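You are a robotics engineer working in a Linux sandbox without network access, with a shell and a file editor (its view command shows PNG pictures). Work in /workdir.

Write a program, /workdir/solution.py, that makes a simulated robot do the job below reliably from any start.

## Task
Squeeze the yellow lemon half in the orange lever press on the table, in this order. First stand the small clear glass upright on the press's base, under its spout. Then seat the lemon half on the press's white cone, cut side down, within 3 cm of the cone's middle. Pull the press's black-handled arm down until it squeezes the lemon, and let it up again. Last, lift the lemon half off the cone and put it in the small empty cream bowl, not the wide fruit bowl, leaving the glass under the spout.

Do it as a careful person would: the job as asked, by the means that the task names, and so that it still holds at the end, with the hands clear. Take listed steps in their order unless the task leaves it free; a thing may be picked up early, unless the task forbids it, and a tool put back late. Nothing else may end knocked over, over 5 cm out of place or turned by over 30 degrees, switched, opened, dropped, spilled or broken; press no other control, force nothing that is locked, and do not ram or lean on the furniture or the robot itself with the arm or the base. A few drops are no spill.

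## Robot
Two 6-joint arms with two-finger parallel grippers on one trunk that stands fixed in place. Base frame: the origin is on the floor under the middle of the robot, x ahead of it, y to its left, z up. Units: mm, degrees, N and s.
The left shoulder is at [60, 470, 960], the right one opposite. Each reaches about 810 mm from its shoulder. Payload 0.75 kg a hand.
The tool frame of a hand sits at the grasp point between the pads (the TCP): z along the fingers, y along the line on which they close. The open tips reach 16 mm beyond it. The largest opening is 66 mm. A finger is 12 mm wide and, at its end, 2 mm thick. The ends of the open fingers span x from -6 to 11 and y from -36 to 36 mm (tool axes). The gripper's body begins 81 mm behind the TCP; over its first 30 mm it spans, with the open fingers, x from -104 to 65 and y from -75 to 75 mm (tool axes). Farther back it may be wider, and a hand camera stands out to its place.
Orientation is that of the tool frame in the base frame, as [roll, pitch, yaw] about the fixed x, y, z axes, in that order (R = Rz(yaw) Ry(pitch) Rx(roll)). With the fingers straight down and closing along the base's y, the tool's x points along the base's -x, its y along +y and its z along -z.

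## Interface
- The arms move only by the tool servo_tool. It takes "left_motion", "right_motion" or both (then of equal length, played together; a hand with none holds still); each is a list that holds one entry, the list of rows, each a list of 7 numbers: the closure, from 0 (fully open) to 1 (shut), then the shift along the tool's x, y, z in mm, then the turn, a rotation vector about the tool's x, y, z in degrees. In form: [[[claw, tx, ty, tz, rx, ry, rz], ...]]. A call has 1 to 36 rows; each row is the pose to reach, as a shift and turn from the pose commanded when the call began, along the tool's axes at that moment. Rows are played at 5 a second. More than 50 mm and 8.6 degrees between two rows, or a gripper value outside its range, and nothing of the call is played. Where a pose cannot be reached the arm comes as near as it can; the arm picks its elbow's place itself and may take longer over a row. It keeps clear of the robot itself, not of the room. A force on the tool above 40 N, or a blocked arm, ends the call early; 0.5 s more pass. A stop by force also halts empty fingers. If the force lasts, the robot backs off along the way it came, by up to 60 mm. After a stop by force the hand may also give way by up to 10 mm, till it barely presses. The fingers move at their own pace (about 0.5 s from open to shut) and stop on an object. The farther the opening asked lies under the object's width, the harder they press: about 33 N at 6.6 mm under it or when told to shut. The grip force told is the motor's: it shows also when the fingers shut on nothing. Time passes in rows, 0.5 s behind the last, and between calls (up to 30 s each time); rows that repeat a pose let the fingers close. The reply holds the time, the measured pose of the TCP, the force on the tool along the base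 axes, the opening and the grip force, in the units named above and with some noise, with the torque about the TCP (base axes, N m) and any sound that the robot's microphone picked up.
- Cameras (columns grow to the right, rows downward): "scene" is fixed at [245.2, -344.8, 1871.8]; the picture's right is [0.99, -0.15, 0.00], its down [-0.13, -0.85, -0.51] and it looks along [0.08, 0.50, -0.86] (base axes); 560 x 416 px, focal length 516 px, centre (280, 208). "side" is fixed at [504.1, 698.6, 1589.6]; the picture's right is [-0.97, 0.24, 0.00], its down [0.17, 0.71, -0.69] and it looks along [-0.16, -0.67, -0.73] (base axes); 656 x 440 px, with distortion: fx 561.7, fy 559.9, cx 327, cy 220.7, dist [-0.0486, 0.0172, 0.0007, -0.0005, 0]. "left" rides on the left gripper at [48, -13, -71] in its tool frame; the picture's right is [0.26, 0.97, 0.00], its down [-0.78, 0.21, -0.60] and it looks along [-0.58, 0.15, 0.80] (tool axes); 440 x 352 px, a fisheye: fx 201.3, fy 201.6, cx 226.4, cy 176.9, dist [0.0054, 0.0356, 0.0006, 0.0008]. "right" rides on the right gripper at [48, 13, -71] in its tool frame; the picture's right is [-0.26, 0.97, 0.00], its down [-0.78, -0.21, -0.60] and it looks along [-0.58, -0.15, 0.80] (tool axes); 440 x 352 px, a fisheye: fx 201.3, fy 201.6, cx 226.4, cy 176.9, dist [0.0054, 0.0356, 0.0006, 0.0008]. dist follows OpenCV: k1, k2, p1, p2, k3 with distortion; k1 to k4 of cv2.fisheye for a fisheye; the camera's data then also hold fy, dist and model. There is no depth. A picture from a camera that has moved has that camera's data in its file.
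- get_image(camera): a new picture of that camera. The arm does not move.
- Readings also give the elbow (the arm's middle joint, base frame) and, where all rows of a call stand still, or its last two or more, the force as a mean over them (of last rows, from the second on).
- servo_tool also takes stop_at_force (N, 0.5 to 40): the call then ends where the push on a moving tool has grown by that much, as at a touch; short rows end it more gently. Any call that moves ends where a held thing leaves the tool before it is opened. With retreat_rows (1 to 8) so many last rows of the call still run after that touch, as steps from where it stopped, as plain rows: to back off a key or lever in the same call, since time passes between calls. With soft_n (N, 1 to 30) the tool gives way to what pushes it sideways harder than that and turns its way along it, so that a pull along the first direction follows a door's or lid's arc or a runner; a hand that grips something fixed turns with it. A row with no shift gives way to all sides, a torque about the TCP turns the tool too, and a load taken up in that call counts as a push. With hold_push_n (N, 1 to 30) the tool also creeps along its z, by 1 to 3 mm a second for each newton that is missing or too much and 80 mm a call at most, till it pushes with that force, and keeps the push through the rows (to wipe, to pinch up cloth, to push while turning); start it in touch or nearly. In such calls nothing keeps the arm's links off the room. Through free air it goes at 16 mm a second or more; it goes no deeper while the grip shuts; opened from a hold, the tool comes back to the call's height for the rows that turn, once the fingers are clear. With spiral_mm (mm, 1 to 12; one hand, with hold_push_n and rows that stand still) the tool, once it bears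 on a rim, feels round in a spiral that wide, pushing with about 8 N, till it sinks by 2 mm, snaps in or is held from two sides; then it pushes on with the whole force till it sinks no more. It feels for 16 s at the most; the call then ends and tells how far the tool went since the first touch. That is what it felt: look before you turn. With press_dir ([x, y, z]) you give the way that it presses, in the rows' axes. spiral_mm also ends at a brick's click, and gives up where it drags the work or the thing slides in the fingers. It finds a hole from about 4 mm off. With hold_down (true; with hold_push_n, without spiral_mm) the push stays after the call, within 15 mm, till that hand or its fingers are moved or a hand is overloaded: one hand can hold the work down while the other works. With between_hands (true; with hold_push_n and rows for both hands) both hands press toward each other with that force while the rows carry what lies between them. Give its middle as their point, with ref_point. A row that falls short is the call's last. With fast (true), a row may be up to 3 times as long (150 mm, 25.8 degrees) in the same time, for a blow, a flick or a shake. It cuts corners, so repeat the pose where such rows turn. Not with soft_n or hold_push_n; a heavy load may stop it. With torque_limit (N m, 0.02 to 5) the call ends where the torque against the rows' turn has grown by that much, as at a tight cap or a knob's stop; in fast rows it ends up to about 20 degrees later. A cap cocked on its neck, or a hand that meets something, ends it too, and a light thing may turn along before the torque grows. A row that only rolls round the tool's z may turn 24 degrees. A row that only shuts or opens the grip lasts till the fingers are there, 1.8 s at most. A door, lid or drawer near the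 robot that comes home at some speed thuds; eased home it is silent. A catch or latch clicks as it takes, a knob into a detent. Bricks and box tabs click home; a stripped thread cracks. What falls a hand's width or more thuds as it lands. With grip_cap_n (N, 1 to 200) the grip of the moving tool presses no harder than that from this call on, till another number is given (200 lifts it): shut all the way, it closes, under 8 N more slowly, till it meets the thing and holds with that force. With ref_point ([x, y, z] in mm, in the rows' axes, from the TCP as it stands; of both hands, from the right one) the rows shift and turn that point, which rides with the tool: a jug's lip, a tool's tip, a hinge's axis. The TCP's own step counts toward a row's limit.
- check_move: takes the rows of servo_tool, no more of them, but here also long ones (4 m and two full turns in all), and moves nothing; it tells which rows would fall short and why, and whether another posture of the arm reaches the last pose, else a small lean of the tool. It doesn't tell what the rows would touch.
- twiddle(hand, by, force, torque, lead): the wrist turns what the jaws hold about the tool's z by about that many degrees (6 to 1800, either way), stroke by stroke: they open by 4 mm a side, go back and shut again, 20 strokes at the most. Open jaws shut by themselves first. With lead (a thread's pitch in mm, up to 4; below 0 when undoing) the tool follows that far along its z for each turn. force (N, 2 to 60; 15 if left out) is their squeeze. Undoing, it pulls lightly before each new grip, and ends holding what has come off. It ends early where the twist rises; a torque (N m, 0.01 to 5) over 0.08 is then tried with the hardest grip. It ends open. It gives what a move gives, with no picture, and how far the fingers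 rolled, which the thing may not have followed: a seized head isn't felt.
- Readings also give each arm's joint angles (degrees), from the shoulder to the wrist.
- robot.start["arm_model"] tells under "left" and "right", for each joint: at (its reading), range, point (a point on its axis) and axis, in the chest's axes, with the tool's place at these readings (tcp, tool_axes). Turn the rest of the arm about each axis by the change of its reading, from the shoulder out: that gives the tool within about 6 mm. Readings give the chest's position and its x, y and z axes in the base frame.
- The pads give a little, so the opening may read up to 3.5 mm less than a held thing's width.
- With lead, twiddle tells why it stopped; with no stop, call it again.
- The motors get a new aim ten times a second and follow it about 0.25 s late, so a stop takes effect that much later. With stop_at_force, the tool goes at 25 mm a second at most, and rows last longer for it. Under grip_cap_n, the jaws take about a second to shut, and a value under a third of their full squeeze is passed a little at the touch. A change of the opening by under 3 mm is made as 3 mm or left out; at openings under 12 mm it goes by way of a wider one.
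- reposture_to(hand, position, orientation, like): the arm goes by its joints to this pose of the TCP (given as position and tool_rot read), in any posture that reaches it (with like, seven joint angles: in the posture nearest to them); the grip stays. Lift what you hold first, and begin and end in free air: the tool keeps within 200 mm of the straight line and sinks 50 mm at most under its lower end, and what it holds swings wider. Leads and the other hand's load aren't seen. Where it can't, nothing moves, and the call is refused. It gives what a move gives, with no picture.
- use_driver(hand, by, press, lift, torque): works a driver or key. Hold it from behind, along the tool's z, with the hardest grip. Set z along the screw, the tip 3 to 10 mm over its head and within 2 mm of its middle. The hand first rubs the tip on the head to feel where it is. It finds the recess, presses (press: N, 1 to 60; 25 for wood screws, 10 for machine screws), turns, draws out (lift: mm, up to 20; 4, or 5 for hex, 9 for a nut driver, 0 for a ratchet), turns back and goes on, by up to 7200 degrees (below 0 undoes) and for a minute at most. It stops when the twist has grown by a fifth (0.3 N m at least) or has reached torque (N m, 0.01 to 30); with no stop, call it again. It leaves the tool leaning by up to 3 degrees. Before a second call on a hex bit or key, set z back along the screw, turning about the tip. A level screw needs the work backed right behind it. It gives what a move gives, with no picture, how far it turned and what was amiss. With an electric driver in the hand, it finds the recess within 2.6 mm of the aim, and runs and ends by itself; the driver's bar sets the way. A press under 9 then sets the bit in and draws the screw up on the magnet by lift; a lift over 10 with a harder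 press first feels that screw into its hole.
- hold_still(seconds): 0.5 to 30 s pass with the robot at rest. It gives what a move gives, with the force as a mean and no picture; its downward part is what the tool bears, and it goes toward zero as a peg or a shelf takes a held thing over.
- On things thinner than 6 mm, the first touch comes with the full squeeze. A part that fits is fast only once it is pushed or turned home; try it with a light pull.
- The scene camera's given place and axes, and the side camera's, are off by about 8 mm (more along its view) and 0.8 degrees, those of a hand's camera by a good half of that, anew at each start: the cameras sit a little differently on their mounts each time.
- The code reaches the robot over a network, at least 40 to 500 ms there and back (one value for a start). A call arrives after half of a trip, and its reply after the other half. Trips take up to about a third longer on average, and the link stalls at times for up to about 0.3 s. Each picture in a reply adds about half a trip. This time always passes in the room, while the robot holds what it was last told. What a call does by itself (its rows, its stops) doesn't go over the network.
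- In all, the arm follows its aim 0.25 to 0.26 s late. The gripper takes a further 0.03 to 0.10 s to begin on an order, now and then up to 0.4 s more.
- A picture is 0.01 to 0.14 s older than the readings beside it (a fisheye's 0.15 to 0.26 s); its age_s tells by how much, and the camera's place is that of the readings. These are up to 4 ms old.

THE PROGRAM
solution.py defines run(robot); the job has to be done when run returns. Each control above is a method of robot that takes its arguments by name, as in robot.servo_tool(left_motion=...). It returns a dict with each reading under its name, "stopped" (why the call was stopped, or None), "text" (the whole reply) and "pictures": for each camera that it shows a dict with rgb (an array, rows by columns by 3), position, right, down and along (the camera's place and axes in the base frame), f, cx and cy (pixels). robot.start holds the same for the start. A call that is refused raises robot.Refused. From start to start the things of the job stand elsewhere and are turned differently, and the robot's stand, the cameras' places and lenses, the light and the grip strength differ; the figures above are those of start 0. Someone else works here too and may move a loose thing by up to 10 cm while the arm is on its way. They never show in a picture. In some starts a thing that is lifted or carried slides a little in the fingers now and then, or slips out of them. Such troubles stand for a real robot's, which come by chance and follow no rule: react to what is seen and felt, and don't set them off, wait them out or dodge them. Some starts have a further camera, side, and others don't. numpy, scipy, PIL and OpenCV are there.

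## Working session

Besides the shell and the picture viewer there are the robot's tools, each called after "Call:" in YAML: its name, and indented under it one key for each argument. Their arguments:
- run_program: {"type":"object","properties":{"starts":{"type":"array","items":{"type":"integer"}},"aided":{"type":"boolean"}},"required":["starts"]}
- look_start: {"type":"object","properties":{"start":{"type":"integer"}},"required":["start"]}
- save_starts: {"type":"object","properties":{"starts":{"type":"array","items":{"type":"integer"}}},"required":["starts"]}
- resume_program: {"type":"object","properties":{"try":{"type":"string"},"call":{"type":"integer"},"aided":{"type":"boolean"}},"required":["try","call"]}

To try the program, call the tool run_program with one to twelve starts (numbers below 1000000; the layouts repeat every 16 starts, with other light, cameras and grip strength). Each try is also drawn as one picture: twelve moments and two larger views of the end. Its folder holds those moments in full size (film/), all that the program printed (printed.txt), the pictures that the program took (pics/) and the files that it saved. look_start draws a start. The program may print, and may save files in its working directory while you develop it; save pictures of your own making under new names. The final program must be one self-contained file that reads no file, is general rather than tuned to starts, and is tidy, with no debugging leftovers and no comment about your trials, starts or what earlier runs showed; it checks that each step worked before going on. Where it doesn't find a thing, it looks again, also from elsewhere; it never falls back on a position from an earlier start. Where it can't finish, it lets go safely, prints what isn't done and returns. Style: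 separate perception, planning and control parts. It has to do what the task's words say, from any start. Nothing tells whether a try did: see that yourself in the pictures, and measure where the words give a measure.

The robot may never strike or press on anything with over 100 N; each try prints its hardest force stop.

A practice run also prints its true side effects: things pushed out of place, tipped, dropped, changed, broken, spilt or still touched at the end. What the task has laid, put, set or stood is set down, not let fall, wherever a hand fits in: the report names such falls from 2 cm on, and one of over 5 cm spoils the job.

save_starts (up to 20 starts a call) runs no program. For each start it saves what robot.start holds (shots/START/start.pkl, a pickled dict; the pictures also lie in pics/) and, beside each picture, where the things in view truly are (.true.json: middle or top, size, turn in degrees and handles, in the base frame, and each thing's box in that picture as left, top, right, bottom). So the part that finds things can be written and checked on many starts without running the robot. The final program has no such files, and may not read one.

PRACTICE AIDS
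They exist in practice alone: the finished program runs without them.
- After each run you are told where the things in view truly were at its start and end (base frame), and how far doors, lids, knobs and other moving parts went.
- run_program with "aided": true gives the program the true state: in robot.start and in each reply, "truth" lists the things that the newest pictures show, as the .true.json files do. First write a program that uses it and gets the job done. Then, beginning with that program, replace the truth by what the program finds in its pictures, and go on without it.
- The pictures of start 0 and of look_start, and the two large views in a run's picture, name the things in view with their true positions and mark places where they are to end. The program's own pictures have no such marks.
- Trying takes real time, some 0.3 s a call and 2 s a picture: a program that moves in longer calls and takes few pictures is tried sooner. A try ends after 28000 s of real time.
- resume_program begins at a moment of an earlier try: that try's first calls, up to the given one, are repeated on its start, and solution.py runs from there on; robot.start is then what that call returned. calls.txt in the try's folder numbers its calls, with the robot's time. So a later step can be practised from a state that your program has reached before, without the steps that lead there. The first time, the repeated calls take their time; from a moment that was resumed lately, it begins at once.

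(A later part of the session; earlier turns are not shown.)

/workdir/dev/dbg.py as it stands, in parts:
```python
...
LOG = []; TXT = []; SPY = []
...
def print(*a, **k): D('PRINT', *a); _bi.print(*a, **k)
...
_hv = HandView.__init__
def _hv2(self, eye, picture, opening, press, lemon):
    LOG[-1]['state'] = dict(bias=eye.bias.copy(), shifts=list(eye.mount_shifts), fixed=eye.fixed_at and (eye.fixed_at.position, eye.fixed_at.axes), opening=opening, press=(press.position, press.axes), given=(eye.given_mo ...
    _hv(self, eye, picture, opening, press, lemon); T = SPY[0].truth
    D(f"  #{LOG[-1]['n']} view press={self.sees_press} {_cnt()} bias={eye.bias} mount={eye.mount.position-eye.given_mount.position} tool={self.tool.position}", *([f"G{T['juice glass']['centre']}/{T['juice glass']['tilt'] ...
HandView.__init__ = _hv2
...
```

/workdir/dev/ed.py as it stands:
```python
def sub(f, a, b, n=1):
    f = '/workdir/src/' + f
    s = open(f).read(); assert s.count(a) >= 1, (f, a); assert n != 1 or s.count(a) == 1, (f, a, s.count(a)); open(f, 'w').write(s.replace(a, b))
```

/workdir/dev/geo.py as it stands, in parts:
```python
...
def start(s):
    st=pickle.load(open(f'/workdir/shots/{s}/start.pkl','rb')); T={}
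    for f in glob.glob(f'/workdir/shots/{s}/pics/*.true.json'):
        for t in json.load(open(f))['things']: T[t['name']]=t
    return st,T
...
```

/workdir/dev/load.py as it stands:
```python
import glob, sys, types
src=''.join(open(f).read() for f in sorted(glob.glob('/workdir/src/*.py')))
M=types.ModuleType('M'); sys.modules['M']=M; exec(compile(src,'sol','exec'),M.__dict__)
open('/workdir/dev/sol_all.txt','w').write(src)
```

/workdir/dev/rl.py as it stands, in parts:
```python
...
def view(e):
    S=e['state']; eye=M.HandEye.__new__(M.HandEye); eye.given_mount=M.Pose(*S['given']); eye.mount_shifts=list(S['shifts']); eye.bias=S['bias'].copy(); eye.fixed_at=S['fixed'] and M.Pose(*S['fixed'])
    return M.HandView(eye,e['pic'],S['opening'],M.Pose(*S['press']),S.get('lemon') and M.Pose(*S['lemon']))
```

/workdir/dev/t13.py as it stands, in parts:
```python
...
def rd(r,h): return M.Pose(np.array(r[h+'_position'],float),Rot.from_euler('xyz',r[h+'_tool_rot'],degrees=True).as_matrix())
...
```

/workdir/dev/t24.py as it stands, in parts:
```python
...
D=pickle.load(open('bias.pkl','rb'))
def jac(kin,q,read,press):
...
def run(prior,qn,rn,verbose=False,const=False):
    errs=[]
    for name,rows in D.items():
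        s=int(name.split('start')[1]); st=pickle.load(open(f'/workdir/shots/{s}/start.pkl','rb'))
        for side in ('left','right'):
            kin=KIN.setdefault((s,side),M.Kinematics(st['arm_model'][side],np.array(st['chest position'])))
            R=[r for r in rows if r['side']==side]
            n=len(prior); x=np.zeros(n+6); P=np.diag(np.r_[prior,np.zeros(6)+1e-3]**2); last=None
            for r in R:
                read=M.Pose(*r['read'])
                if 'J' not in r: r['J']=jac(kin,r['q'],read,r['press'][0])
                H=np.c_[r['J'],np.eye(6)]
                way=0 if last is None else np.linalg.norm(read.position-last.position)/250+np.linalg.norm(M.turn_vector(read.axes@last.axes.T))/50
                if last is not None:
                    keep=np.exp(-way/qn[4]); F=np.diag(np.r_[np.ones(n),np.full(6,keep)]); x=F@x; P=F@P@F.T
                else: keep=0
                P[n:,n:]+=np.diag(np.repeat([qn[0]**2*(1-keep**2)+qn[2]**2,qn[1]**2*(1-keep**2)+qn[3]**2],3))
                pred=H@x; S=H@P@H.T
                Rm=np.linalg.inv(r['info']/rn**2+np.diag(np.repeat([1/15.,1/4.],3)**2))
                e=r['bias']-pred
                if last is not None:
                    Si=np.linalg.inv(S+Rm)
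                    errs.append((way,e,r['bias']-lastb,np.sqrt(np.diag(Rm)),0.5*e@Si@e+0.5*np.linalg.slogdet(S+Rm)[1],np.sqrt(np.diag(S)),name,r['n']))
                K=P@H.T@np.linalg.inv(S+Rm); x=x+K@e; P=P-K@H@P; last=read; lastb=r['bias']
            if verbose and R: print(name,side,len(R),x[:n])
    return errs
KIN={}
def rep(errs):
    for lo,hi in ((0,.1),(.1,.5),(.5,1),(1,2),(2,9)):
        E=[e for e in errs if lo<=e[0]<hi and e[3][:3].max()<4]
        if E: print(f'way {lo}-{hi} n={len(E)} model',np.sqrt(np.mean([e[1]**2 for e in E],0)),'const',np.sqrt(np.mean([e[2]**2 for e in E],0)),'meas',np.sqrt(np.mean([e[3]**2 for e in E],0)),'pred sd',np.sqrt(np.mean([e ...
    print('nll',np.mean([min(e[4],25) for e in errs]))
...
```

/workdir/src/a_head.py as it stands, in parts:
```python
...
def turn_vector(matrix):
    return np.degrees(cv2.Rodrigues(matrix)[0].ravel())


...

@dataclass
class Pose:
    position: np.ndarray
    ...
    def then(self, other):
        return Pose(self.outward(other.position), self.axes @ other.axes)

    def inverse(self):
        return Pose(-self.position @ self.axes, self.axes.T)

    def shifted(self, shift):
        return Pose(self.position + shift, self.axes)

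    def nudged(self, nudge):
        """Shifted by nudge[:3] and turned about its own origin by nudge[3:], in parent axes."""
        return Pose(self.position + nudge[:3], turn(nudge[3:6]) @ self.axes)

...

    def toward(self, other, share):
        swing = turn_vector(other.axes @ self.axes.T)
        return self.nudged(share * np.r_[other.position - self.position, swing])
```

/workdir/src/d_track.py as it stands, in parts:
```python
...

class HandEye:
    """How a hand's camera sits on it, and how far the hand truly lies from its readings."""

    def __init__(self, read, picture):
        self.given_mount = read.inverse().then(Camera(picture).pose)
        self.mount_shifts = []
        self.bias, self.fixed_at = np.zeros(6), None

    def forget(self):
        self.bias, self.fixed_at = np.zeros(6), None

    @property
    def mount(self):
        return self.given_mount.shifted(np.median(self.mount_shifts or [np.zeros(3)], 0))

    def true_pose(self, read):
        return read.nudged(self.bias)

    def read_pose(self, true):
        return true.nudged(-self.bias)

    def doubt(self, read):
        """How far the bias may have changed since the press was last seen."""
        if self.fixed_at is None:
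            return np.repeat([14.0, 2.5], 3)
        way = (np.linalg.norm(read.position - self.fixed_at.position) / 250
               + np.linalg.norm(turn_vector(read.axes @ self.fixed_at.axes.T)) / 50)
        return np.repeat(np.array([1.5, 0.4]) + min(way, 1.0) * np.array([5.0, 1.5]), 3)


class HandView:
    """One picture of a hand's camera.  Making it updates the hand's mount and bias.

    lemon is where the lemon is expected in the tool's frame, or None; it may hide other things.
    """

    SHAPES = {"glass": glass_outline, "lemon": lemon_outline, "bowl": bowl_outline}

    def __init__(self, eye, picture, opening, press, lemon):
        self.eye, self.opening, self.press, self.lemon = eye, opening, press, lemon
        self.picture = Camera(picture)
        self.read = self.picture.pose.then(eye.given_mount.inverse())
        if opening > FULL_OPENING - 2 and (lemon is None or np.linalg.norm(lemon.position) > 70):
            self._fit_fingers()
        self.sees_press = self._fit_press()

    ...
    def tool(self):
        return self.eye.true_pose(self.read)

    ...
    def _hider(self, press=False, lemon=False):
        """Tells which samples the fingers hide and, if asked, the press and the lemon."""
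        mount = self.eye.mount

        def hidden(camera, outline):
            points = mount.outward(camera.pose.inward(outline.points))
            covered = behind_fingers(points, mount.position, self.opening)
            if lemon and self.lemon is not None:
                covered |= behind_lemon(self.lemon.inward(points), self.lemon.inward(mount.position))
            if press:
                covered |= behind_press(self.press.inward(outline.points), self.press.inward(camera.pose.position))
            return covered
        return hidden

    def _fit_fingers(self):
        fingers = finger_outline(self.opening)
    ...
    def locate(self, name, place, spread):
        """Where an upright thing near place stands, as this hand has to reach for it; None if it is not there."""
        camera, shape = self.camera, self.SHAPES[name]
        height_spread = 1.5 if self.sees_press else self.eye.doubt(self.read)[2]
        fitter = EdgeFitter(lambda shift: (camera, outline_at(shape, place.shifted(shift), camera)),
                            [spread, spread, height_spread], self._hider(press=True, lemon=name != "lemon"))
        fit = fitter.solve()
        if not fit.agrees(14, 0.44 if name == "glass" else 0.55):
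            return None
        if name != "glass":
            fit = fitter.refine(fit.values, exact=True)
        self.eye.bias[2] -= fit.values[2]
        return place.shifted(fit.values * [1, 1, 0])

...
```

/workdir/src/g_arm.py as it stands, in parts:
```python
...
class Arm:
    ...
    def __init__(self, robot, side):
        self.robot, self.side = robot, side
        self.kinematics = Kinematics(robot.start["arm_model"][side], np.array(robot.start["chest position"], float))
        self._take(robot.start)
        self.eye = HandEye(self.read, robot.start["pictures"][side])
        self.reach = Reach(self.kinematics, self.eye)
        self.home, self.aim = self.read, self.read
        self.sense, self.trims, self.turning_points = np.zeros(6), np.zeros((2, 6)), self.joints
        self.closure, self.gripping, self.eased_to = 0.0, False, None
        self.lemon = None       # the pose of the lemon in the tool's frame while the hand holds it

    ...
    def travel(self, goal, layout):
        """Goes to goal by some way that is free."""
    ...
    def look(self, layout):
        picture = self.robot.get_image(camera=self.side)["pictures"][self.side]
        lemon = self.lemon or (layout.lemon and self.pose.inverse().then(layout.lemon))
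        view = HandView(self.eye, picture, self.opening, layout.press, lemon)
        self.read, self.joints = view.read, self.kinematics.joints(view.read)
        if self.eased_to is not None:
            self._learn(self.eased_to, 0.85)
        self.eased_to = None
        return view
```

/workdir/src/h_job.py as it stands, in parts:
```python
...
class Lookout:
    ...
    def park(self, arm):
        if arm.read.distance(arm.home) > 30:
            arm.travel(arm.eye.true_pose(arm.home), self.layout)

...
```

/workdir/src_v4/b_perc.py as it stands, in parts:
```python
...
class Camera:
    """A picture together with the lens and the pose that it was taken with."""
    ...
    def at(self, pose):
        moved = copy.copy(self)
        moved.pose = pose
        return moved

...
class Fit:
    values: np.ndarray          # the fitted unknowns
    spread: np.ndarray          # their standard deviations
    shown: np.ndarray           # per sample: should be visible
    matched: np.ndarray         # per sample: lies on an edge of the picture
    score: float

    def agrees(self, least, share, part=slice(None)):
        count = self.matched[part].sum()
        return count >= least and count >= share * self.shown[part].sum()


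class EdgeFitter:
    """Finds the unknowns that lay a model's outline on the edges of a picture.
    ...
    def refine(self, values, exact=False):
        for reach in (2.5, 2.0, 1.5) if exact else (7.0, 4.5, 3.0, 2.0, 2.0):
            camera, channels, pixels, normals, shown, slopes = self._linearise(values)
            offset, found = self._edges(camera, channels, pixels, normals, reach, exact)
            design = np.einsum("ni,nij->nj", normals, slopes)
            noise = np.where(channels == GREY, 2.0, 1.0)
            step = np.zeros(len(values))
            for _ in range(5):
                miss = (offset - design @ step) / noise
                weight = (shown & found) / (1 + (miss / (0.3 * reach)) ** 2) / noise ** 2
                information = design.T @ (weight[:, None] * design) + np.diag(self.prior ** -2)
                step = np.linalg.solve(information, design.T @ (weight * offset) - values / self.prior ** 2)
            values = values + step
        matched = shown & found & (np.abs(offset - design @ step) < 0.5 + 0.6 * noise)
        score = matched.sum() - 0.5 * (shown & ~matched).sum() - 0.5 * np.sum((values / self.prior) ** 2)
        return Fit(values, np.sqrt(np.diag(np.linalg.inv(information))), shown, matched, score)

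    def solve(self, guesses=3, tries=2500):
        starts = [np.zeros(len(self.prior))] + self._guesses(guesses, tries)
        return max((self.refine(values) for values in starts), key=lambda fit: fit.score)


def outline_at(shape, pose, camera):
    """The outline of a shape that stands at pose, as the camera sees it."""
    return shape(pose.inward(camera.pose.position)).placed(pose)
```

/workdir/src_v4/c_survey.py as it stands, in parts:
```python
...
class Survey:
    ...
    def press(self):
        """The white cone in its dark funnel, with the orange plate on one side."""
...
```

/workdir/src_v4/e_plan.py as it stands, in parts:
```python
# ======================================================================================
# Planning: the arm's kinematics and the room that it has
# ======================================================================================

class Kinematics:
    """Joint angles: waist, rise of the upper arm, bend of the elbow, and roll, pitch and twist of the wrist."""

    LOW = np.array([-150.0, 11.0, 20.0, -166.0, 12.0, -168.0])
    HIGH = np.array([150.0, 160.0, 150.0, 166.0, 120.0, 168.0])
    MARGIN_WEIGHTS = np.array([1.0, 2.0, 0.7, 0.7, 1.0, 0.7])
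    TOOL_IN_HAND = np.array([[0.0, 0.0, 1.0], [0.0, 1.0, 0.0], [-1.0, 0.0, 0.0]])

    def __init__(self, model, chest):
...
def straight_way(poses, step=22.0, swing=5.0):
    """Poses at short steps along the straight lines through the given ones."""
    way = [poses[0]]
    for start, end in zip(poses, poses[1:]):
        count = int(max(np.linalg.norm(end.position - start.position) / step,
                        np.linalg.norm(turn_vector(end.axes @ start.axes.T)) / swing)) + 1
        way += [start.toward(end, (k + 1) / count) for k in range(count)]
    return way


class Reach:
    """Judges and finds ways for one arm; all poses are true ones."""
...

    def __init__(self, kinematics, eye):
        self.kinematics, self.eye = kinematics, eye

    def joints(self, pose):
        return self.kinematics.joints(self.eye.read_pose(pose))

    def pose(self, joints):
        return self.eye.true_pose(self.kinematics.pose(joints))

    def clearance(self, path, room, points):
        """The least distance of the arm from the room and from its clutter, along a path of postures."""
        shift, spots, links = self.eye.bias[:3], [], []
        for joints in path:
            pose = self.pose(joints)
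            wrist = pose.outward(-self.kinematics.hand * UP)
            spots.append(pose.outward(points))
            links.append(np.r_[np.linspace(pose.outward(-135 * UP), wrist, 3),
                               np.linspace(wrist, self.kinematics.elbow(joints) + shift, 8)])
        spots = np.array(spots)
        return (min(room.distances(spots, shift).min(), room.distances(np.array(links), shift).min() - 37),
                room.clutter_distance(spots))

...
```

```bash
cd /workdir/dev; cat > t26.py <<'EOF'
from t24 import *
import t24
def run2(p):
    errs=[]
    for name,rows in D.items():
        s=int(name.split('start')[1]); st=None
        for side in ('left','right'):
            if (s,side) not in KIN:
                st=pickle.load(open(f'/workdir/shots/{s}/start.pkl','rb')); KIN[s,side]=M.Kinematics(st['arm_model'][side],np.array(st['chest position']))
            kin=KIN[s,side]
            x=np.zeros(12); P=np.diag(np.r_[14,14,p[0],[p[1]]*3,1.4,p[2],p[2],[p[3]]*3]**2); last=None
            for r in [r for r in rows if r['side']==side]:
                read=M.Pose(*r['read'])
                if 'J' not in r: r['J']=jac(kin,r['q'],read,r['press'][0])
                H=np.c_[np.eye(6),r['J'][:,6:12]]
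                way=0 if last is None else np.linalg.norm(read.position-last.position)/250+np.linalg.norm(M.turn_vector(read.axes@last.axes.T))/50
                P[:6,:6]+=np.diag(np.repeat([p[4]**2+p[6]**2*min(way,p[8]),p[5]**2+p[7]**2*min(way,p[8])],3))
                S=H@P@H.T; Rm=np.linalg.inv(r['info']/p[9]**2+np.diag(np.repeat([1/15.,1/4.],3)**2)); e=r['bias']-H@x
                if last is not None: errs.append((way,e,r['bias']-lastb,np.sqrt(np.diag(Rm)),0.5*e@np.linalg.solve(S+Rm,e)+0.5*np.linalg.slogdet(S+Rm)[1],np.sqrt(np.diag(S)),name,r['n']))
                K=P@H.T@np.linalg.inv(S+Rm); x=x+K@e; P=P-K@H@P; last=read; lastb=r['bias']
    return errs
for p in ([3,.4,.5,2,.5,.12,1.5,.3,1,.8],[3,.4,.5,2,1.0,.25,1.5,.3,1,.8],[3,.4,.5,2,1.0,.25,2.5,.4,1,1.],[3,.4,.5,2,.3,.08,1,.2,1,1.]):
    print(p); E=run2(p); rep(E)
E=run2([3,.4,.5,2,.5,.12,1.5,.3,1,.8])
for e in sorted(E,key=lambda e:-e[4])[:12]: print(e[6],e[7],round(e[0],2),e[1],'meas sd',e[3],round(e[4],1))
EOF
time python3 t26.py
```

```text
[3, 0.4, 0.5, 2, 0.5, 0.12, 1.5, 0.3, 1, 0.8]
way 0-0.1 n=155 model [0.6 0.5 0.7 0.2 0.3 0.3] const [0.6 0.7 0.8 0.2 0.3 0.3] meas [1.  0.9 0.7 0.4 0.7 3.2] pred sd [0.8 0.7 0.7 0.2 0.3 0.4]
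way 0.1-0.5 n=84 model [1.8 1.  1.  0.3 0.4 0.4] const [2.  1.2 1.2 0.3 0.5 0.5] meas [1.4 1.1 1.  0.4 0.7 1.8] pred sd [1.4 1.3 1.2 0.3 0.4 0.4]
way 0.5-1 n=11 model [2.4 2.7 1.  0.4 0.7 0.3] const [4.5 3.3 3.1 0.7 1.1 0.9] meas [1.8 1.5 1.  0.5 0.5 1.4] pred sd [2.3 2.  1.8 0.4 0.5 0.4]
way 1-2 n=28 model [3.5 3.2 2.6 0.6 0.7 0.5] const [5.7 4.5 4.1 1.1 1.6 1. ] meas [2.2 2.2 1.7 0.4 0.6 0.7] pred sd [2.9 2.6 2.3 0.5 0.5 0.5]
way 2-9 n=35 model [3.3 2.  3.  0.4 0.9 0.6] const [6.1 7.  9.2 1.7 2.7 2.9] meas [1.8 1.9 1.5 0.2 0.6 0.8] pred sd [3.  2.2 2.2 0.5 0.5 0.5]
nll 1.4487002047445805
[3, 0.4, 0.5, 2, 1.0, 0.25, 1.5, 0.3, 1, 0.8]
way 0-0.1 n=155 model [0.6 0.4 0.7 0.1 0.2 0.3] const [0.6 0.7 0.8 0.2 0.3 0.3] meas [1.  0.9 0.7 0.4 0.7 3.2] pred sd [1.2 1.2 1.1 0.4 0.5 0.5]
way 0.1-0.5 n=84 model [1.8 1.  1.  0.3 0.4 0.4] const [2.  1.2 1.2 0.3 0.5 0.5] meas [1.4 1.1 1.  0.4 0.7 1.8] pred sd [1.7 1.6 1.5 0.4 0.5 0.5]
way 0.5-1 n=11 model [2.4 2.7 1.1 0.4 0.8 0.3] const [4.5 3.3 3.1 0.7 1.1 0.9] meas [1.8 1.5 1.  0.5 0.5 1.4] pred sd [2.6 2.3 2.1 0.4 0.5 0.5]
way 1-2 n=28 model [3.5 3.2 2.6 0.6 0.7 0.5] const [5.7 4.5 4.1 1.1 1.6 1. ] meas [2.2 2.2 1.7 0.4 0.6 0.7] pred sd [3.2 2.9 2.5 0.6 0.6 0.6]
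way 2-9 n=35 model [3.5 2.1 3.  0.4 1.  0.6] const [6.1 7.  9.2 1.7 2.7 2.9] meas [1.8 1.9 1.5 0.2 0.6 0.8] pred sd [3.2 2.5 2.5 0.6 0.6 0.6]
nll 2.3164754132850693
[3, 0.4, 0.5, 2, 1.0, 0.25, 2.5, 0.4, 1, 1.0]
way 0-0.1 n=152 model [0.5 0.4 0.6 0.1 0.2 0.3] const [0.6 0.7 0.8 0.2 0.3 0.3] meas [1.1 1.  0.7 0.5 0.9 3.2] pred sd [1.3 1.2 1.2 0.4 0.5 0.6]
way 0.1-0.5 n=82 model [1.8 0.9 0.9 0.3 0.4 0.4] const [2.  1.1 1.2 0.3 0.5 0.5] meas [1.6 1.2 1.2 0.5 0.9 1.8] pred sd [2.2 2.1 1.9 0.4 0.5 0.6]
way 0.5-1 n=11 model [2.6 2.7 1.1 0.4 0.8 0.3] const [4.5 3.3 3.1 0.7 1.1 0.9] meas [2.2 1.9 1.3 0.6 0.6 1.4] pred sd [3.5 3.1 2.9 0.5 0.6 0.6]
way 1-2 n=25 model [3.4 3.1 2.7 0.6 0.7 0.5] const [6.  4.6 4.3 1.1 1.7 1. ] meas [2.3 2.4 2.  0.5 0.7 0.8] pred sd [3.9 3.6 3.3 0.7 0.7 0.7]
way 2-9 n=32 model [3.5 2.1 3.1 0.4 1.  0.6] const [6.3 7.2 9.5 1.8 2.8 3.1] meas [1.9 2.  1.7 0.3 0.7 0.9] pred sd [4.  3.4 3.4 0.7 0.7 0.7]
nll 2.9844567176519314
[3, 0.4, 0.5, 2, 0.3, 0.08, 1, 0.2, 1, 1.0]
way 0-0.1 n=152 model [0.5 0.5 0.5 0.2 0.3 0.3] const [0.6 0.7 0.8 0.2 0.3 0.3] meas [1.1 1.  0.7 0.5 0.9 3.2] pred sd [0.6 0.5 0.5 0.2 0.3 0.3]
way 0.1-0.5 n=82 model [1.8 0.8 0.9 0.3 0.5 0.4] const [2.  1.1 1.2 0.3 0.5 0.5] meas [1.6 1.2 1.2 0.5 0.9 1.8] pred sd [1.1 1.  0.9 0.2 0.3 0.3]
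way 0.5-1 n=11 model [2.1 2.6 1.  0.3 0.7 0.3] const [4.5 3.3 3.1 0.7 1.1 0.9] meas [2.2 1.9 1.3 0.6 0.6 1.4] pred sd [2.1 1.7 1.4 0.3 0.4 0.3]
way 1-2 n=25 model [3.4 3.2 2.7 0.6 0.7 0.5] const [6.  4.6 4.3 1.1 1.7 1. ] meas [2.3 2.4 2.  0.5 0.7 0.8] pred sd [2.7 2.2 1.7 0.4 0.4 0.4]
way 2-9 n=32 model [2.9 1.9 3.  0.4 0.9 0.6] const [6.3 7.2 9.5 1.8 2.8 3.1] meas [1.9 2.  1.7 0.3 0.7 0.9] pred sd [2.6 1.8 1.8 0.4 0.4 0.4]
nll 1.206603012750635
014_start12 59 0.35 [10.7  2.7  2.9 -0.8  2.3 -1.7] meas sd [2.  4.2 2.6 0.9 0.5 0.9] 28.1
013_start3 55 3.52 [-0.2 -4.1 -2.   1.2  2.4 -1.4] meas sd [2.  1.6 2.2 0.2 0.3 0.3] 14.3
014_start12 57 3.62 [ 11.1  -4.8 -11.4   1.2   2.6   0.4] meas sd [2.  2.1 2.8 0.3 0.4 0.3] 12.8
014_start12 159 0.27 [ 9.4  0.  -1.6 -0.   1.8 -0.1] meas sd [1.5 1.5 2.2 0.2 0.3 0.3] 12.1
013_start1 123 0.0 [ 0.7 -3.7 -2.5  0.7  0.2  0.4] meas sd [7.3 5.8 9.5 1.5 1.8 1. ] 9.9
013_start3 29 1.72 [ 3.3  3.5  1.6 -0.1 -1.1  1.1] meas sd [14.3  7.9  9.   1.2  2.   1.8] 9.4
013_start4 5 2.13 [ 0.1 -5.4  5.9 -0.1 -1.6  0.1] meas sd [3.  3.3 1.8 0.3 0.8 0.9] 9.0
013_start3 105 1.19 [-6.5  8.3 -9.4 -1.6 -1.9 -1. ] meas sd [2.7 2.7 1.6 0.4 0.6 0.4] 8.4
013_start1 82 1.98 [ 8.2 -2.3 -1.   1.1  1.3  0.5] meas sd [7.6 5.5 9.1 1.4 1.8 0.8] 8.4
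014_start11 103 2.89 [ 2.7  6.1  1.3 -1.5  0.8 -0.2] meas sd [3.5 7.4 1.  1.  0.7 1. ] 8.4
013_start4 115 1.83 [ 1.  -5.6  0.3 -0.7  0.6  0.5] meas sd [9.  6.5 9.2 1.3 1.9 1.2] 8.4
014_start12 27 2.97 [-2.2 -2.3  4.1 -0.3 -1.5 -0.1] meas sd [2.6 4.4 1.9 0.4 0.5 1. ] 8.4
real	0m1.964s
user	0m1.986s
sys	0m0.140s
```

```bash
cd /workdir; cp -r src src_v5; cd dev; cat > p1.py <<'EOF'
from ed import sub
import re
e=open('/workdir/src/e_plan.py').read()
i,j=e.index('class Kinematics:'),e.index('@dataclass\nclass Layout')
kin=e[i:j]; open('/workdir/src/e_plan.py','w').write(e[:i]+e[j:])
sub('e_plan.py',"# Planning: the arm's kinematics and the room that it has","# Planning: the room that an arm has")
open('/workdir/src/a_head.py','a').write(kin)
sub('a_head.py','''    def toward(self, other, share):
        swing = turn_vector(other.axes @ self.axes.T)
        return self.nudged(share * np.r_[other.position - self.position, swing])
''','''    def nudge_to(self, other):
        return np.r_[other.position - self.position, turn_vector(other.axes @ self.axes.T)]

    def steps_to(self, other, shift, swing):
        """The way to other, counted in steps of that shift or that swing, whichever are more."""
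        nudge = self.nudge_to(other)
        return max(np.linalg.norm(nudge[:3]) / shift, np.linalg.norm(nudge[3:]) / swing)
''')
sub('e_plan.py','''        count = int(max(np.linalg.norm(end.position - start.position) / step,
                        np.linalg.norm(turn_vector(end.axes @ start.axes.T)) / swing)) + 1
        way += [start.toward(end, (k + 1) / count) for k in range(count)]
''','''        count, nudge = int(start.steps_to(end, step, swing)) + 1, start.nudge_to(end)
        way += [start.nudged(nudge * (k + 1) / count) for k in range(count)]
''')
d=open('/workdir/src/d_track.py').read()
i,j=d.index('class HandEye:'),d.index('class HandView:')
d=d[:i]+'''class HandEye:
    """How a hand's camera sits on it, and where the hand truly is at given readings.

    Each joint reads a little wrong, which explains most of the difference.  A nudge of the whole hand takes up
    the rest, and drifts as the arm moves.  A Kalman filter learns both from the views of the press.
    """

    SPREAD = np.array([14.0, 14.0, 3.0, 0.4, 0.4, 0.4, 1.4, 0.5, 0.5, 2.0, 2.0, 2.0])
    DRIFT_AT_REST, DRIFT_ON_A_WAY = np.repeat([0.9, 0.2], 3), np.repeat([2.5, 0.45], 3)

    def __init__(self, kinematics, read, picture):
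        self.kinematics = kinematics
        self.given_mount = read.inverse().then(Camera(picture).pose)
        self.mount_shifts = []
        self.forget()

    def forget(self):
        self.nudge, self.offsets = np.zeros(6), np.zeros(6)
        self.covariance, self.fixed_at = np.diag(self.SPREAD ** 2), None

    @property
    def mount(self):
        return self.given_mount.shifted(np.median(self.mount_shifts or [np.zeros(3)], 0))

    def pose(self, joints):
        return self.kinematics.pose(joints + self.offsets).nudged(self.nudge)

    def joints(self, pose):
        return self.kinematics.joints(pose.nudged(-self.nudge)) - self.offsets

    def _expected(self, joints):
        """How the true pose depends on the nudge and the offsets, and their covariance after the last way."""
        pose, covariance = self.pose(joints), self.covariance.copy()
        slopes = np.c_[np.eye(6), np.transpose([pose.nudge_to(self.pose(joints + step)) for step in np.eye(6)])]
        way = 0.0 if self.fixed_at is None else min(self.pose(self.fixed_at).steps_to(pose, 150, 30), 1.0)
        covariance[:6, :6] += np.diag(self.DRIFT_AT_REST ** 2 + way * self.DRIFT_ON_A_WAY ** 2)
        return slopes, covariance

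    def doubt(self, joints):
        """The covariance of the hand's true pose."""
        slopes, covariance = self._expected(joints)
        return slopes @ covariance @ slopes.T

    def learn(self, joints, seen, seen_doubt):
        """Takes in the true pose that a view has shown."""
        (slopes, covariance), doubt = self._expected(joints), self.doubt(joints)
        gain = covariance @ slopes.T @ np.linalg.inv(doubt)
        self.offsets = self.offsets + gain[6:] @ self.pose(joints).nudge_to(seen)
        self.nudge = self.kinematics.pose(joints + self.offsets).nudge_to(seen)
        self.covariance, self.fixed_at = covariance - gain @ (doubt - seen_doubt) @ gain.T, joints


'''+d[j:]
open('/workdir/src/d_track.py','w').write(d)
sub('d_track.py',"Making it updates the hand's mount and bias.","Making it updates what is known of the hand's mount and errors.")
sub('d_track.py','''        self.read = self.picture.pose.then(eye.given_mount.inverse())
''','''        self.read = self.picture.pose.then(eye.given_mount.inverse())
        self.joints = eye.kinematics.joints(self.read)
''')
sub('d_track.py',"return self.eye.true_pose(self.read)","return self.eye.pose(self.joints)")
sub('d_track.py','''        mount = self.eye.mount

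        def scene(change):
            camera = self.picture.at(self.read.nudged(self.eye.bias + change).then(mount))
            return camera, outline_at(press_outline, self.press, camera)
        fitter = EdgeFitter(scene, self.eye.doubt(self.read), self._hider(lemon=True))
        fit = fitter.solve(guesses=4, tries=4000)
        if not fit.agrees(20 if self.eye.fixed_at else 40, 0.55):
            return False
        self.eye.bias = self.eye.bias + fitter.refine(fit.values, exact=True).values
        self.eye.fixed_at = self.read
        return True
''','''        tool, mount, root = self.tool, self.eye.mount, np.linalg.cholesky(self.eye.doubt(self.joints))

        def scene(values):
            camera = self.picture.at(tool.nudged(root @ values).then(mount))
            return camera, outline_at(press_outline, self.press, camera)
        fitter = EdgeFitter(scene, np.ones(6), self._hider(lemon=True))
        fit = fitter.solve(guesses=4, tries=4000)
        if not fit.agrees(40 if self.eye.fixed_at is None else 16, 0.55):
            return False
        fit = fitter.refine(fit.values, exact=True)
        self.eye.learn(self.joints, tool.nudged(root @ fit.values), root @ fit.covariance @ root.T)
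        return True
''')
sub('d_track.py',"self.eye.doubt(self.read)[2]","np.sqrt(self.eye.doubt(self.joints)[2, 2])")
sub('d_track.py',"self.eye.bias[2] -= fit.values[2]","self.eye.nudge[2] -= fit.values[2]")
sub('b_perc.py',"    spread: np.ndarray          # their standard deviations\n","    covariance: np.ndarray\n")
sub('b_perc.py',"np.sqrt(np.diag(np.linalg.inv(information)))","np.linalg.inv(information)")
sub('e_plan.py','''    def __init__(self, kinematics, eye):
        self.kinematics, self.eye = kinematics, eye

    def joints(self, pose):
        return self.kinematics.joints(self.eye.read_pose(pose))

    def pose(self, joints):
        return self.eye.true_pose(self.kinematics.pose(joints))
''','''    def __init__(self, eye):
        self.eye, self.kinematics, self.joints, self.pose = eye, eye.kinematics, eye.joints, eye.pose
''')
sub('e_plan.py',"self.eye.bias[:3]","self.eye.nudge[:3]")
sub('g_arm.py','''HandEye(self.read, robot.start["pictures"][side])
        self.reach = Reach(self.kinematics, self.eye)
        self.home, self.aim = self.read, self.read''','''HandEye(self.kinematics, self.read, robot.start["pictures"][side])
        self.reach = Reach(self.eye)
        self.home, self.aim = self.read, self.read''')
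sub('g_arm.py',"return self.eye.true_pose(self.read)","return self.eye.pose(self.joints)")
sub('g_arm.py',"view.read, self.kinematics.joints(view.read)","view.read, view.joints")
sub('h_job.py',"arm.travel(arm.eye.true_pose(arm.home), self.layout)","arm.travel(arm.eye.pose(arm.kinematics.joints(arm.home)), self.layout)")
EOF
python3 p1.py; grep -n "\.spread\|toward(\|bias\|true_pose\|read_pose" ../src/*.py; cat t13.py; cat geo.py | head -60
```

```text
from geo import start, tile, Rot, press_truth
import numpy as np, pickle, sys, time
from load import M
np.set_printoptions(precision=0,suppress=True,linewidth=200)
def rd(r,h): return M.Pose(np.array(r[h+'_position'],float),Rot.from_euler('xyz',r[h+'_tool_rot'],degrees=True).as_matrix())
def setup(s):
    st,T=start(s); c,a=press_truth(T); f=lambda n:M.Pose(np.r_[T[n]['centre'][:2],745.])
    lay=M.Layout(M.Pose(np.r_[c,745.],M.turn([0,0,np.degrees(a)])),f('juice glass'),f('lemon half'),f('dessert bowl'))
    R={h:M.Reach(M.Kinematics(st['arm_model'][h],np.array(st['chest position'])),M.HandEye(rd(st,h),st['pictures'][h])) for h in ('left','right')}
    return st,lay,R
if __name__=='__main__':
  for s in map(int,sys.argv[1:]):
    st,lay,R=setup(s); t=time.time(); o=f'{s}'
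    for h in R:
        p=M.plan_glass_pick(R[h],lay,lay.stand)
        if p.merit>0: c=M.plan_glass_carry(R[h],lay,lay.stand,p.grasp,p.way[-1]); o+=f' {h[0]} {p.merit:.2f} t{p.grasp.tilt:.0f} s{np.sign(p.grasp.tool.position[1]):.0f} az{p.azimuth:.0f}>{c.azimuth:.0f} z{c.way[0].position[2]:.0f}'
        if p.merit>.4: break
    o+=f' [{time.time()-t:.1f}s]'; lay.glass=lay.stand; r=R['left']
    p=M.plan_lemon_pick(r,lay,M.Job.SEAT_TILTS,lambda g:M.plan_lemon_seat(r,lay,g).merit)
    if p.merit>0: c=M.plan_lemon_seat(r,lay,p.grasp); o+=f' | lemon {p.merit:.2f} t{p.grasp.tilt:.0f} az{p.azimuth:.0f}>{c.azimuth:.0f} ({c.merit:.2f})'
    lay.lemon=lay.cone; p=M.plan_lever(r,lay); o+=f' | lever {p.merit:.2f} [{time.time()-t:.1f}s]'
    p=M.plan_lemon_pick(r,lay,M.Job.ANY_TILTS,lambda g:M.plan_lemon_lay(r,lay,lay.bowl,g).merit)
    if p.merit>0: c=M.plan_lemon_lay(r,lay,lay.bowl,p.grasp); o+=f' | off {p.merit:.2f} t{p.grasp.tilt:.0f} az{p.azimuth:.0f} bowl {c.merit:.2f} t{c.grasp.tilt:.0f} drop {M.lowest_release(p.grasp,c.grasp.tilt,True)[1]}'
    print(o,f'[{time.time()-t:.1f}s]',flush=True)
import numpy as np, cv2, pickle, json, glob
from scipy.spatial.transform import Rotation as Rot
np.set_printoptions(precision=1, suppress=True, linewidth=200)
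class Cam:
    def __init__(s, pic):
        s.rgb=pic['rgb']; s.p=np.array(pic['position'],float)
        R=np.array([pic['right'],pic['down'],pic['along']],float).T
        u,_,vt=np.linalg.svd(R); s.R=u@vt
        s.fx=pic['f']; s.fy=pic.get('fy',pic['f']); s.cx=pic['cx']; s.cy=pic['cy']; s.model=pic.get('model'); s.d=np.array(pic.get('dist',[0]*5),float)
    def proj(s,P):
        q=(np.asarray(P,float)-s.p)@s.R
        if s.model=='fisheye':
            r=np.hypot(q[...,0],q[...,1])+1e-9; t=np.arctan2(r,q[...,2]); t2=t*t; k=s.d
            m=t*(1+t2*(k[0]+t2*(k[1]+t2*(k[2]+t2*k[3]))))/r
            x,y=q[...,0]*m,q[...,1]*m
        else:
            x,y=q[...,0]/q[...,2],q[...,1]/q[...,2]; k=s.d; r2=x*x+y*y; m=1+r2*(k[0]+r2*(k[1]+r2*k[4]))
            x,y=x*m+2*k[2]*x*y+k[3]*(r2+2*x*x), y*m+k[2]*(r2+2*y*y)+2*k[3]*x*y
        return np.stack([s.fx*x+s.cx,s.fy*y+s.cy],-1)
    def ray(s,uv):
        uv=np.asarray(uv,float); x=(uv[...,0]-s.cx)/s.fx; y=(uv[...,1]-s.cy)/s.fy; k=s.d
        if s.model=='fisheye':
            rd=np.hypot(x,y)+1e-9; t=rd.copy()
            for _ in range(20):
                t2=t*t; t=0.5*t+0.5*rd/(1+t2*(k[0]+t2*(k[1]+t2*(k[2]+t2*k[3]))))
            q=np.stack([x/rd*np.sin(t),y/rd*np.sin(t),np.cos(t)],-1)
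        else:
            a,b=x.copy(),y.copy()
            for _ in range(10):
                r2=a*a+b*b; m=1+r2*(k[0]+r2*(k[1]+r2*k[4]))
                a,b=(x-2*k[2]*a*b-k[3]*(r2+2*a*a))/m,(y-k[2]*(r2+2*b*b)-2*k[3]*a*b)/m
            q=np.stack([a,b,np.ones_like(a)],-1); q/=np.linalg.norm(q,axis=-1,keepdims=True)
        return q@s.R.T
    def onz(s,uv,z):
        d=s.ray(uv); return s.p+d*((z-s.p[2])/d[...,2])[...,None]
def circ(c,r,z,n=48):
    a=np.linspace(0,2*np.pi,n+1); return np.c_[c[0]+r*np.cos(a),c[1]+r*np.sin(a),np.full(n+1,z,float)]
def seg(a,b,n=12): return np.linspace(a,b,n)
def press_truth(T):
    pv=np.array(T['citrus press arm']['pivot'][:2]); st=np.array(T['juice spout stand']['top'][:2])
    u=(pv-st)/np.linalg.norm(pv-st); return (pv-82*u+st+117*u)/2, np.arctan2(u[1],u[0])
def toW(P,c,a):
    P=np.asarray(P,float); R=Rot.from_euler('z',a).as_matrix(); return P@R.T+[c[0],c[1],0]
def start(s):
    st=pickle.load(open(f'/workdir/shots/{s}/start.pkl','rb')); T={}
    for f in glob.glob(f'/workdir/shots/{s}/pics/*.true.json'):
        for t in json.load(open(f))['things']: T[t['name']]=t
    return st,T
def draw(cam,curves,k=2,col=(0,255,255),img=None):
    if img is None: img=cv2.resize(cam.rgb,None,fx=k,fy=k,interpolation=cv2.INTER_CUBIC)
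    for c in curves:
        uv=(cam.proj(c)+0.5)*k-0.5
        if np.abs(uv).max()<1e4: cv2.polylines(img,[np.round(uv*16).astype(np.int32)],False,col,1,cv2.LINE_AA,4)
    return img
def tile(ims,cols,out):
    H=max(i.shape[0] for i in ims); W=max(i.shape[1] for i in ims); rows=(len(ims)+cols-1)//cols
    m=np.zeros((H*rows,W*cols,3),np.uint8)
    for k,i in enumerate(ims): m[k//cols*H:k//cols*H+i.shape[0],k%cols*W:k%cols*W+i.shape[1]]=i if i.ndim==3 else i[...,None]
    cv2.imwrite(out,m[...,::-1])
```

```bash
cd /workdir/dev; python3 - <<'EOF'
s=open('dbg.py').read()
s=s.replace("dict(bias=eye.bias.copy(), shifts=list(eye.mount_shifts), fixed=eye.fixed_at and (eye.fixed_at.position, eye.fixed_at.axes),","dict(nudge=eye.nudge.copy(), offsets=eye.offsets.copy(), cov=eye.covariance.copy(), shifts=list(eye.mount_shifts), fixed=eye.fixed_at,")
s=s.replace("    _hv(self, eye, picture, opening, press, lemon); T = SPY[0].truth\n","    e0 = copy.copy(eye); e0.nudge = eye.nudge.copy()\n    _hv(self, eye, picture, opening, press, lemon); T = SPY[0].truth; LOG[-1]['tool'] = (self.tool.position, self.tool.axes)\n")
s=s.replace("bias={eye.bias} mount={eye.mount.position-eye.given_mount.position} tool=","new={e0.pose(self.joints).nudge_to(self.tool)} tool=")
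open('dbg.py','w').write(s)
s=open('t13.py').read()
s=s.replace("M.Reach(M.Kinematics(st['arm_model'][h],np.array(st['chest position'])),M.HandEye(rd(st,h),st['pictures'][h]))","M.Reach(M.HandEye(M.Kinematics(st['arm_model'][h],np.array(st['chest position'])),rd(st,h),st['pictures'][h]))")
open('t13.py','w').write(s)
EOF
cat > rl.py <<'EOF'
import pickle, numpy as np, io, cv2, copy
from load import M
from geo import tile, press_truth
np.set_printoptions(precision=1,suppress=True,linewidth=200)
def log(run): return {e['n']:e for e in pickle.load(open(f'/workdir/runs/{run}/log.pkl','rb'))}
_st=pickle.load(open('/workdir/shots/0/start.pkl','rb'))
KIN={h:M.Kinematics(_st['arm_model'][h],np.array(_st['chest position'])) for h in ('left','right')}
def eye_of(e):
    S=e['state']; eye=M.HandEye.__new__(M.HandEye); eye.kinematics=KIN[e['cam']]; eye.forget(); eye.given_mount=M.Pose(*S['given']); eye.mount_shifts=list(S['shifts'])
    if 'bias' in S:
        eye.nudge=S['bias'].copy(); eye.fixed_at=S['fixed'] and eye.kinematics.joints(M.Pose(*S['fixed']))
        if S['fixed']: eye.covariance=np.diag(np.r_[[2.]*3,[.4]*3,[.5]*6]**2)
    else: eye.nudge=S['nudge'].copy(); eye.offsets=S['offsets'].copy(); eye.covariance=S['cov'].copy(); eye.fixed_at=S['fixed']
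    return eye
def view(e,eye=None):
    S=e['state']; return M.HandView(eye or eye_of(e),e['pic'],S['opening'],M.Pose(*S['press']),S.get('lemon') and M.Pose(*S['lemon']))
EOF
cat > t27.py <<'EOF'
# replay a run's hand pictures through the present HandEye
import sys; from rl import *
fits=[]; so=M.EdgeFitter.solve
def so2(s,*a,**k): f=so(s,*a,**k); fits.append(f); return f
M.EdgeFitter.solve=so2
for run in sys.argv[1:]:
    L=log(run); eyes={}; P=[e for e in L.values() if e['kind']=='pic' and 'state' in e]; print(run)
    for i,e in enumerate(P):
        if e['cam'] not in eyes: eyes[e['cam']]=eye_of(e); eyes[e['cam']].forget()
        eye=eyes[e['cam']]; e0=copy.copy(eye); v=view(e,eye); f=fits[-1]
        nx=[x for x in P[i+1:] if x['cam']==e['cam']]
        new=e0.pose(v.joints).nudge_to(v.tool)
        if not nx: continue
        old=v.read.nudged(nx[0]['state']['bias']); d=old.nudge_to(v.tool); oldsees=nx[0]['state']['fixed'] is not None and np.linalg.norm(nx[0]['state']['fixed'][0]-v.read.position)<1e-6
        if np.abs(new[:3]).max()>4 or np.abs(d[:3]).max()>4 or oldsees!=v.sees_press: print(' ',e['n'],e['cam'][0],v.sees_press,oldsees,f'{f.matched.sum()}/{f.shown.sum()}','new',new,'vs old',d)
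    print('  offsets',eyes['left'].offsets)
EOF
python3 t27.py 014_start7 014_start12 014_start9 014_start11
```

```text
014_start7
  3 l True True 106/117 new [-9.3 11.  -2.8  0.7  2.  -0.6] vs old [-1.3 -0.   0.3 -0.  -0.2  0.1]
  8 l True False 17/21 new [-1.  -0.5  0.5 -0.1 -0.2 -0. ] vs old [ 1.8 -0.4 -2.6 -0.2  0.1  0.3]
  12 l True False 16/20 new [-0.6 -0.6  0.1 -0.1 -0.2 -0. ] vs old [ 1.3 -1.  -2.4 -0.3 -0.1  0.3]
  28 l False False 10/10 new [0. 0. 0. 0. 0. 0.] vs old [ -5.8 -11.1  -3.3  -3.3   1.3  -2.4]
  30 l False False 3/3 new [0. 0. 0. 0. 0. 0.] vs old [ -4.3 -11.5  -3.9  -3.6   0.9  -2.1]
  33 l True False 25/27 new [-1.7  0.8 -1.   0.1  0.2 -0.1] vs old [-9.1 -2.4 -1.6 -0.5  2.4 -2. ]
  35 l False False 6/6 new [0. 0. 0. 0. 0. 0.] vs old [-8.9 -1.6 -2.2 -0.3  2.3 -2. ]
  39 l False False 0/0 new [0. 0. 0. 0. 0. 0.] vs old [-8.7 -1.3 -2.5 -0.2  2.2 -2. ]
  41 l False False 0/0 new [0. 0. 0. 0. 0. 0.] vs old [-7.4 -0.7 -4.   0.2  1.8 -1.6]
  47 l False False 0/0 new [0. 0. 0. 0. 0. 0.] vs old [-7.3 -0.7  1.9  0.2  1.8 -1.6]
  57 l True False 16/24 new [-0.3  0.5  0.6 -0.   0.  -0. ] vs old [-3.7 -0.2 -4.  -0.2  1.6 -0.3]
  68 r True True 84/86 new [-12.3   6.2  -4.5  -1.3   1.    1.3] vs old [-2.6  1.4 -0.1 -0.1 -0.2 -0.3]
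  offsets [-0.4 -0.2  0.1 -0.3  2.2  0.3]
014_start12
  3 l True True 97/118 new [ -2.5 -11.2  -1.9   0.5   0.    1.9] vs old [ 1.5  0.4  0.5 -0.   0.3 -0.1]
  14 l True True 36/38 new [-5.  -1.3 -0.2  0.4  0.3 -0.3] vs old [ 0.3  0.3 -0.5 -0.3  0.  -0.1]
  27 l True True 45/49 new [ 0.7 -2.4  5.4 -0.3 -1.4  0.1] vs old [ 2.1  0.8  2.4 -0.3  0.2  0. ]
  33 l True False 17/20 new [-0.5  0.5 -0.6 -0.2 -0.2  0. ] vs old [ 0.5  0.5  1.3 -0.2  0.1  0.2]
  57 l True True 59/90 new [2.5 1.2 1.5 0.5 1.  0.5] vs old [ 2.3 -3.2 -5.4  0.3  0.5 -0.2]
  77 l True True 59/72 new [ 0.2 -0.7 -0.9  0.2 -0.1  0.3] vs old [ 2.3 -2.3 -4.5  0.2  0.7 -0.1]
  80 l True False 31/31 new [-1.3 -0.7 -0.6  0.  -0.1 -0.1] vs old [ 3.7  1.2  4.5 -2.4 -4.3  2.1]
  86 l True False 16/16 new [ 0.2  0.5 -0.5 -0.1 -0.1 -0. ] vs old [-0.5  0.3  0.5 -0.1 -1.6 -0.2]
  88 l True False 17/17 new [ 0.4 -0.1 -0.1 -0.1 -0.1  0. ] vs old [-0.1  0.1  0.4 -0.2 -1.7 -0.2]
  90 l True False 17/17 new [-0.4  0.1  0.3 -0.  -0.1 -0. ] vs old [-0.4  0.2  0.8 -0.3 -1.8 -0.2]
  96 l True False 20/30 new [-0.2 -0.3 -0.7 -0.1  0.1 -0. ] vs old [-0.6  0.1  0.1 -0.3 -1.7 -0.1]
  99 l False False 14/15 new [0. 0. 0. 0. 0. 0.] vs old [-5.8  2.1 -2.7  0.4  1.4 -1.9]
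  105 l False False 11/11 new [0. 0. 0. 0. 0. 0.] vs old [-5.9  2.1  5.7  0.4  1.5 -1.9]
  107 l True True 24/25 new [ 0.1 -0.7  0.2  0.   0.2  0.1] vs old [-4.7  5.5  1.7  0.6  0.7 -0.9]
  109 l True False 19/23 new [ 0.2  0.4 -1.6 -0.1  0.   0. ] vs old [-5.1  5.5 -1.   0.3  0.7 -1. ]
  113 l False False 11/11 new [0. 0. 0. 0. 0. 0.] vs old [-5.1  5.5 -1.   0.3  0.7 -0.9]
  141 l True False 61/90 new [1.6 1.2 1.7 0.3 0.8 0.3] vs old [-0.2 -2.5 -5.9  3.   4.9 -1.7]
  142 l True True 71/90 new [ 0.7 -0.7 -0.3  0.1  0.1  0.1] vs old [ 1.9 -2.  -4.4  0.2  0.4 -0.1]
  offsets [-0.5 -0.1  0.4  1.7  0.2 -3.4]
014_start9
  3 l True True 99/116 new [ 0.1 29.2 -0.5 -1.4  1.3 -1.2] vs old [-1.6 -2.6  0.7  0.3 -0.1  0.5]
  5 l True True 24/24 new [ 3.3  4.6 -0.8  0.4  0.2 -0.6] vs old [ 3.  -0.5 -0.1  0.1  0.6  0.4]
  27 l True False 18/21 new [ 0.4  0.6 -1.2 -0.1  0.2  0.1] vs old [ 3.6 -1.1 -1.3 -0.2 -0.1  0.4]
  33 l True False 18/22 new [-1.3 -1.3  1.1 -0.2  0.  -0.2] vs old [-4.6 -2.1 -6.9  0.6  2.2 -1.2]
  37 l True False 18/21 new [-0.1 -0.  -0.1  0.1  0.   0. ] vs old [-4.7 -2.2 -7.   0.6  2.2 -1.2]
  65 l True True 45/52 new [-1.5 -1.9  0.9 -0.2  0.5 -0.6] vs old [-3.7  3.7  6.4 -0.5 -1.1 -0.6]
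  67 l True True 39/57 new [-0.  -0.2  2.1 -0.1 -0.  -0.2] vs old [-3.9  3.6  5.  -0.7 -1.  -0.9]
  81 l True True 57/68 new [ 0.8  1.5 -0.4 -0.1 -0.1 -0.4] vs old [-4.   3.7  4.9 -0.6 -1.1 -0.6]
  97 l True False 19/19 new [ 0.4  0.6  1.5 -0.1  0.  -0. ] vs old [ 1.8 -0.6  0.  -0.5 -0.2  0.3]
  offsets [-0.3  0.2  0.3 -2.7  0.2  1.9]
014_start11
  3 l True True 97/112 new [15.3 18.5 -4.   3.3 -1.1 -0.3] vs old [ 0.5  0.2  0.7 -0.   0.1 -0.1]
  6 r True True 79/87 new [23.2 17.1 -2.2 -3.4 -4.7  3.7] vs old [ 5.6 -3.5  0.9  0.2  0.6  0.8]
  17 r True True 34/35 new [-4.8  5.7 -0.1  0.5 -0.2  0.1] vs old [-5.1  0.5  0.3 -0.2  0.1 -0. ]
  19 r True True 30/32 new [-0.3  0.2  0.8  0.1 -0.1  0.1] vs old [-5.8  0.6  0.5 -0.3  0.2  0. ]
  21 r True True 34/35 new [-9.6 -0.2 -1.4  0.2 -0.1 -0.1] vs old [-14.7   0.2   0.2  -0.1  -0.1   0. ]
  31 l True True 41/43 new [-3.1  1.1  1.2 -0.3 -0.4  0.3] vs old [ 4.8  0.   1.7 -0.3  0.2  0.3]
  63 l True True 54/71 new [-2.2 -3.1  1.5 -0.1  0.6 -2.1] vs old [-2.3 -4.4 -9.   0.5 -0.4  0.6]
  100 l True False 16/17 new [ 0.3 -1.2  2.1 -0.7 -0.1  0. ] vs old [-1.9  1.6  0.7 -0.4  2.  -1.7]
  101 l True False 16/17 new [ 0.  -0.   0.1 -0.   0.   0. ] vs old [-1.8  1.5  5.9 -0.4  2.  -1.6]
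  offsets [-0.7 -0.2 -0.2  2.9  1.9 -0.8]
```

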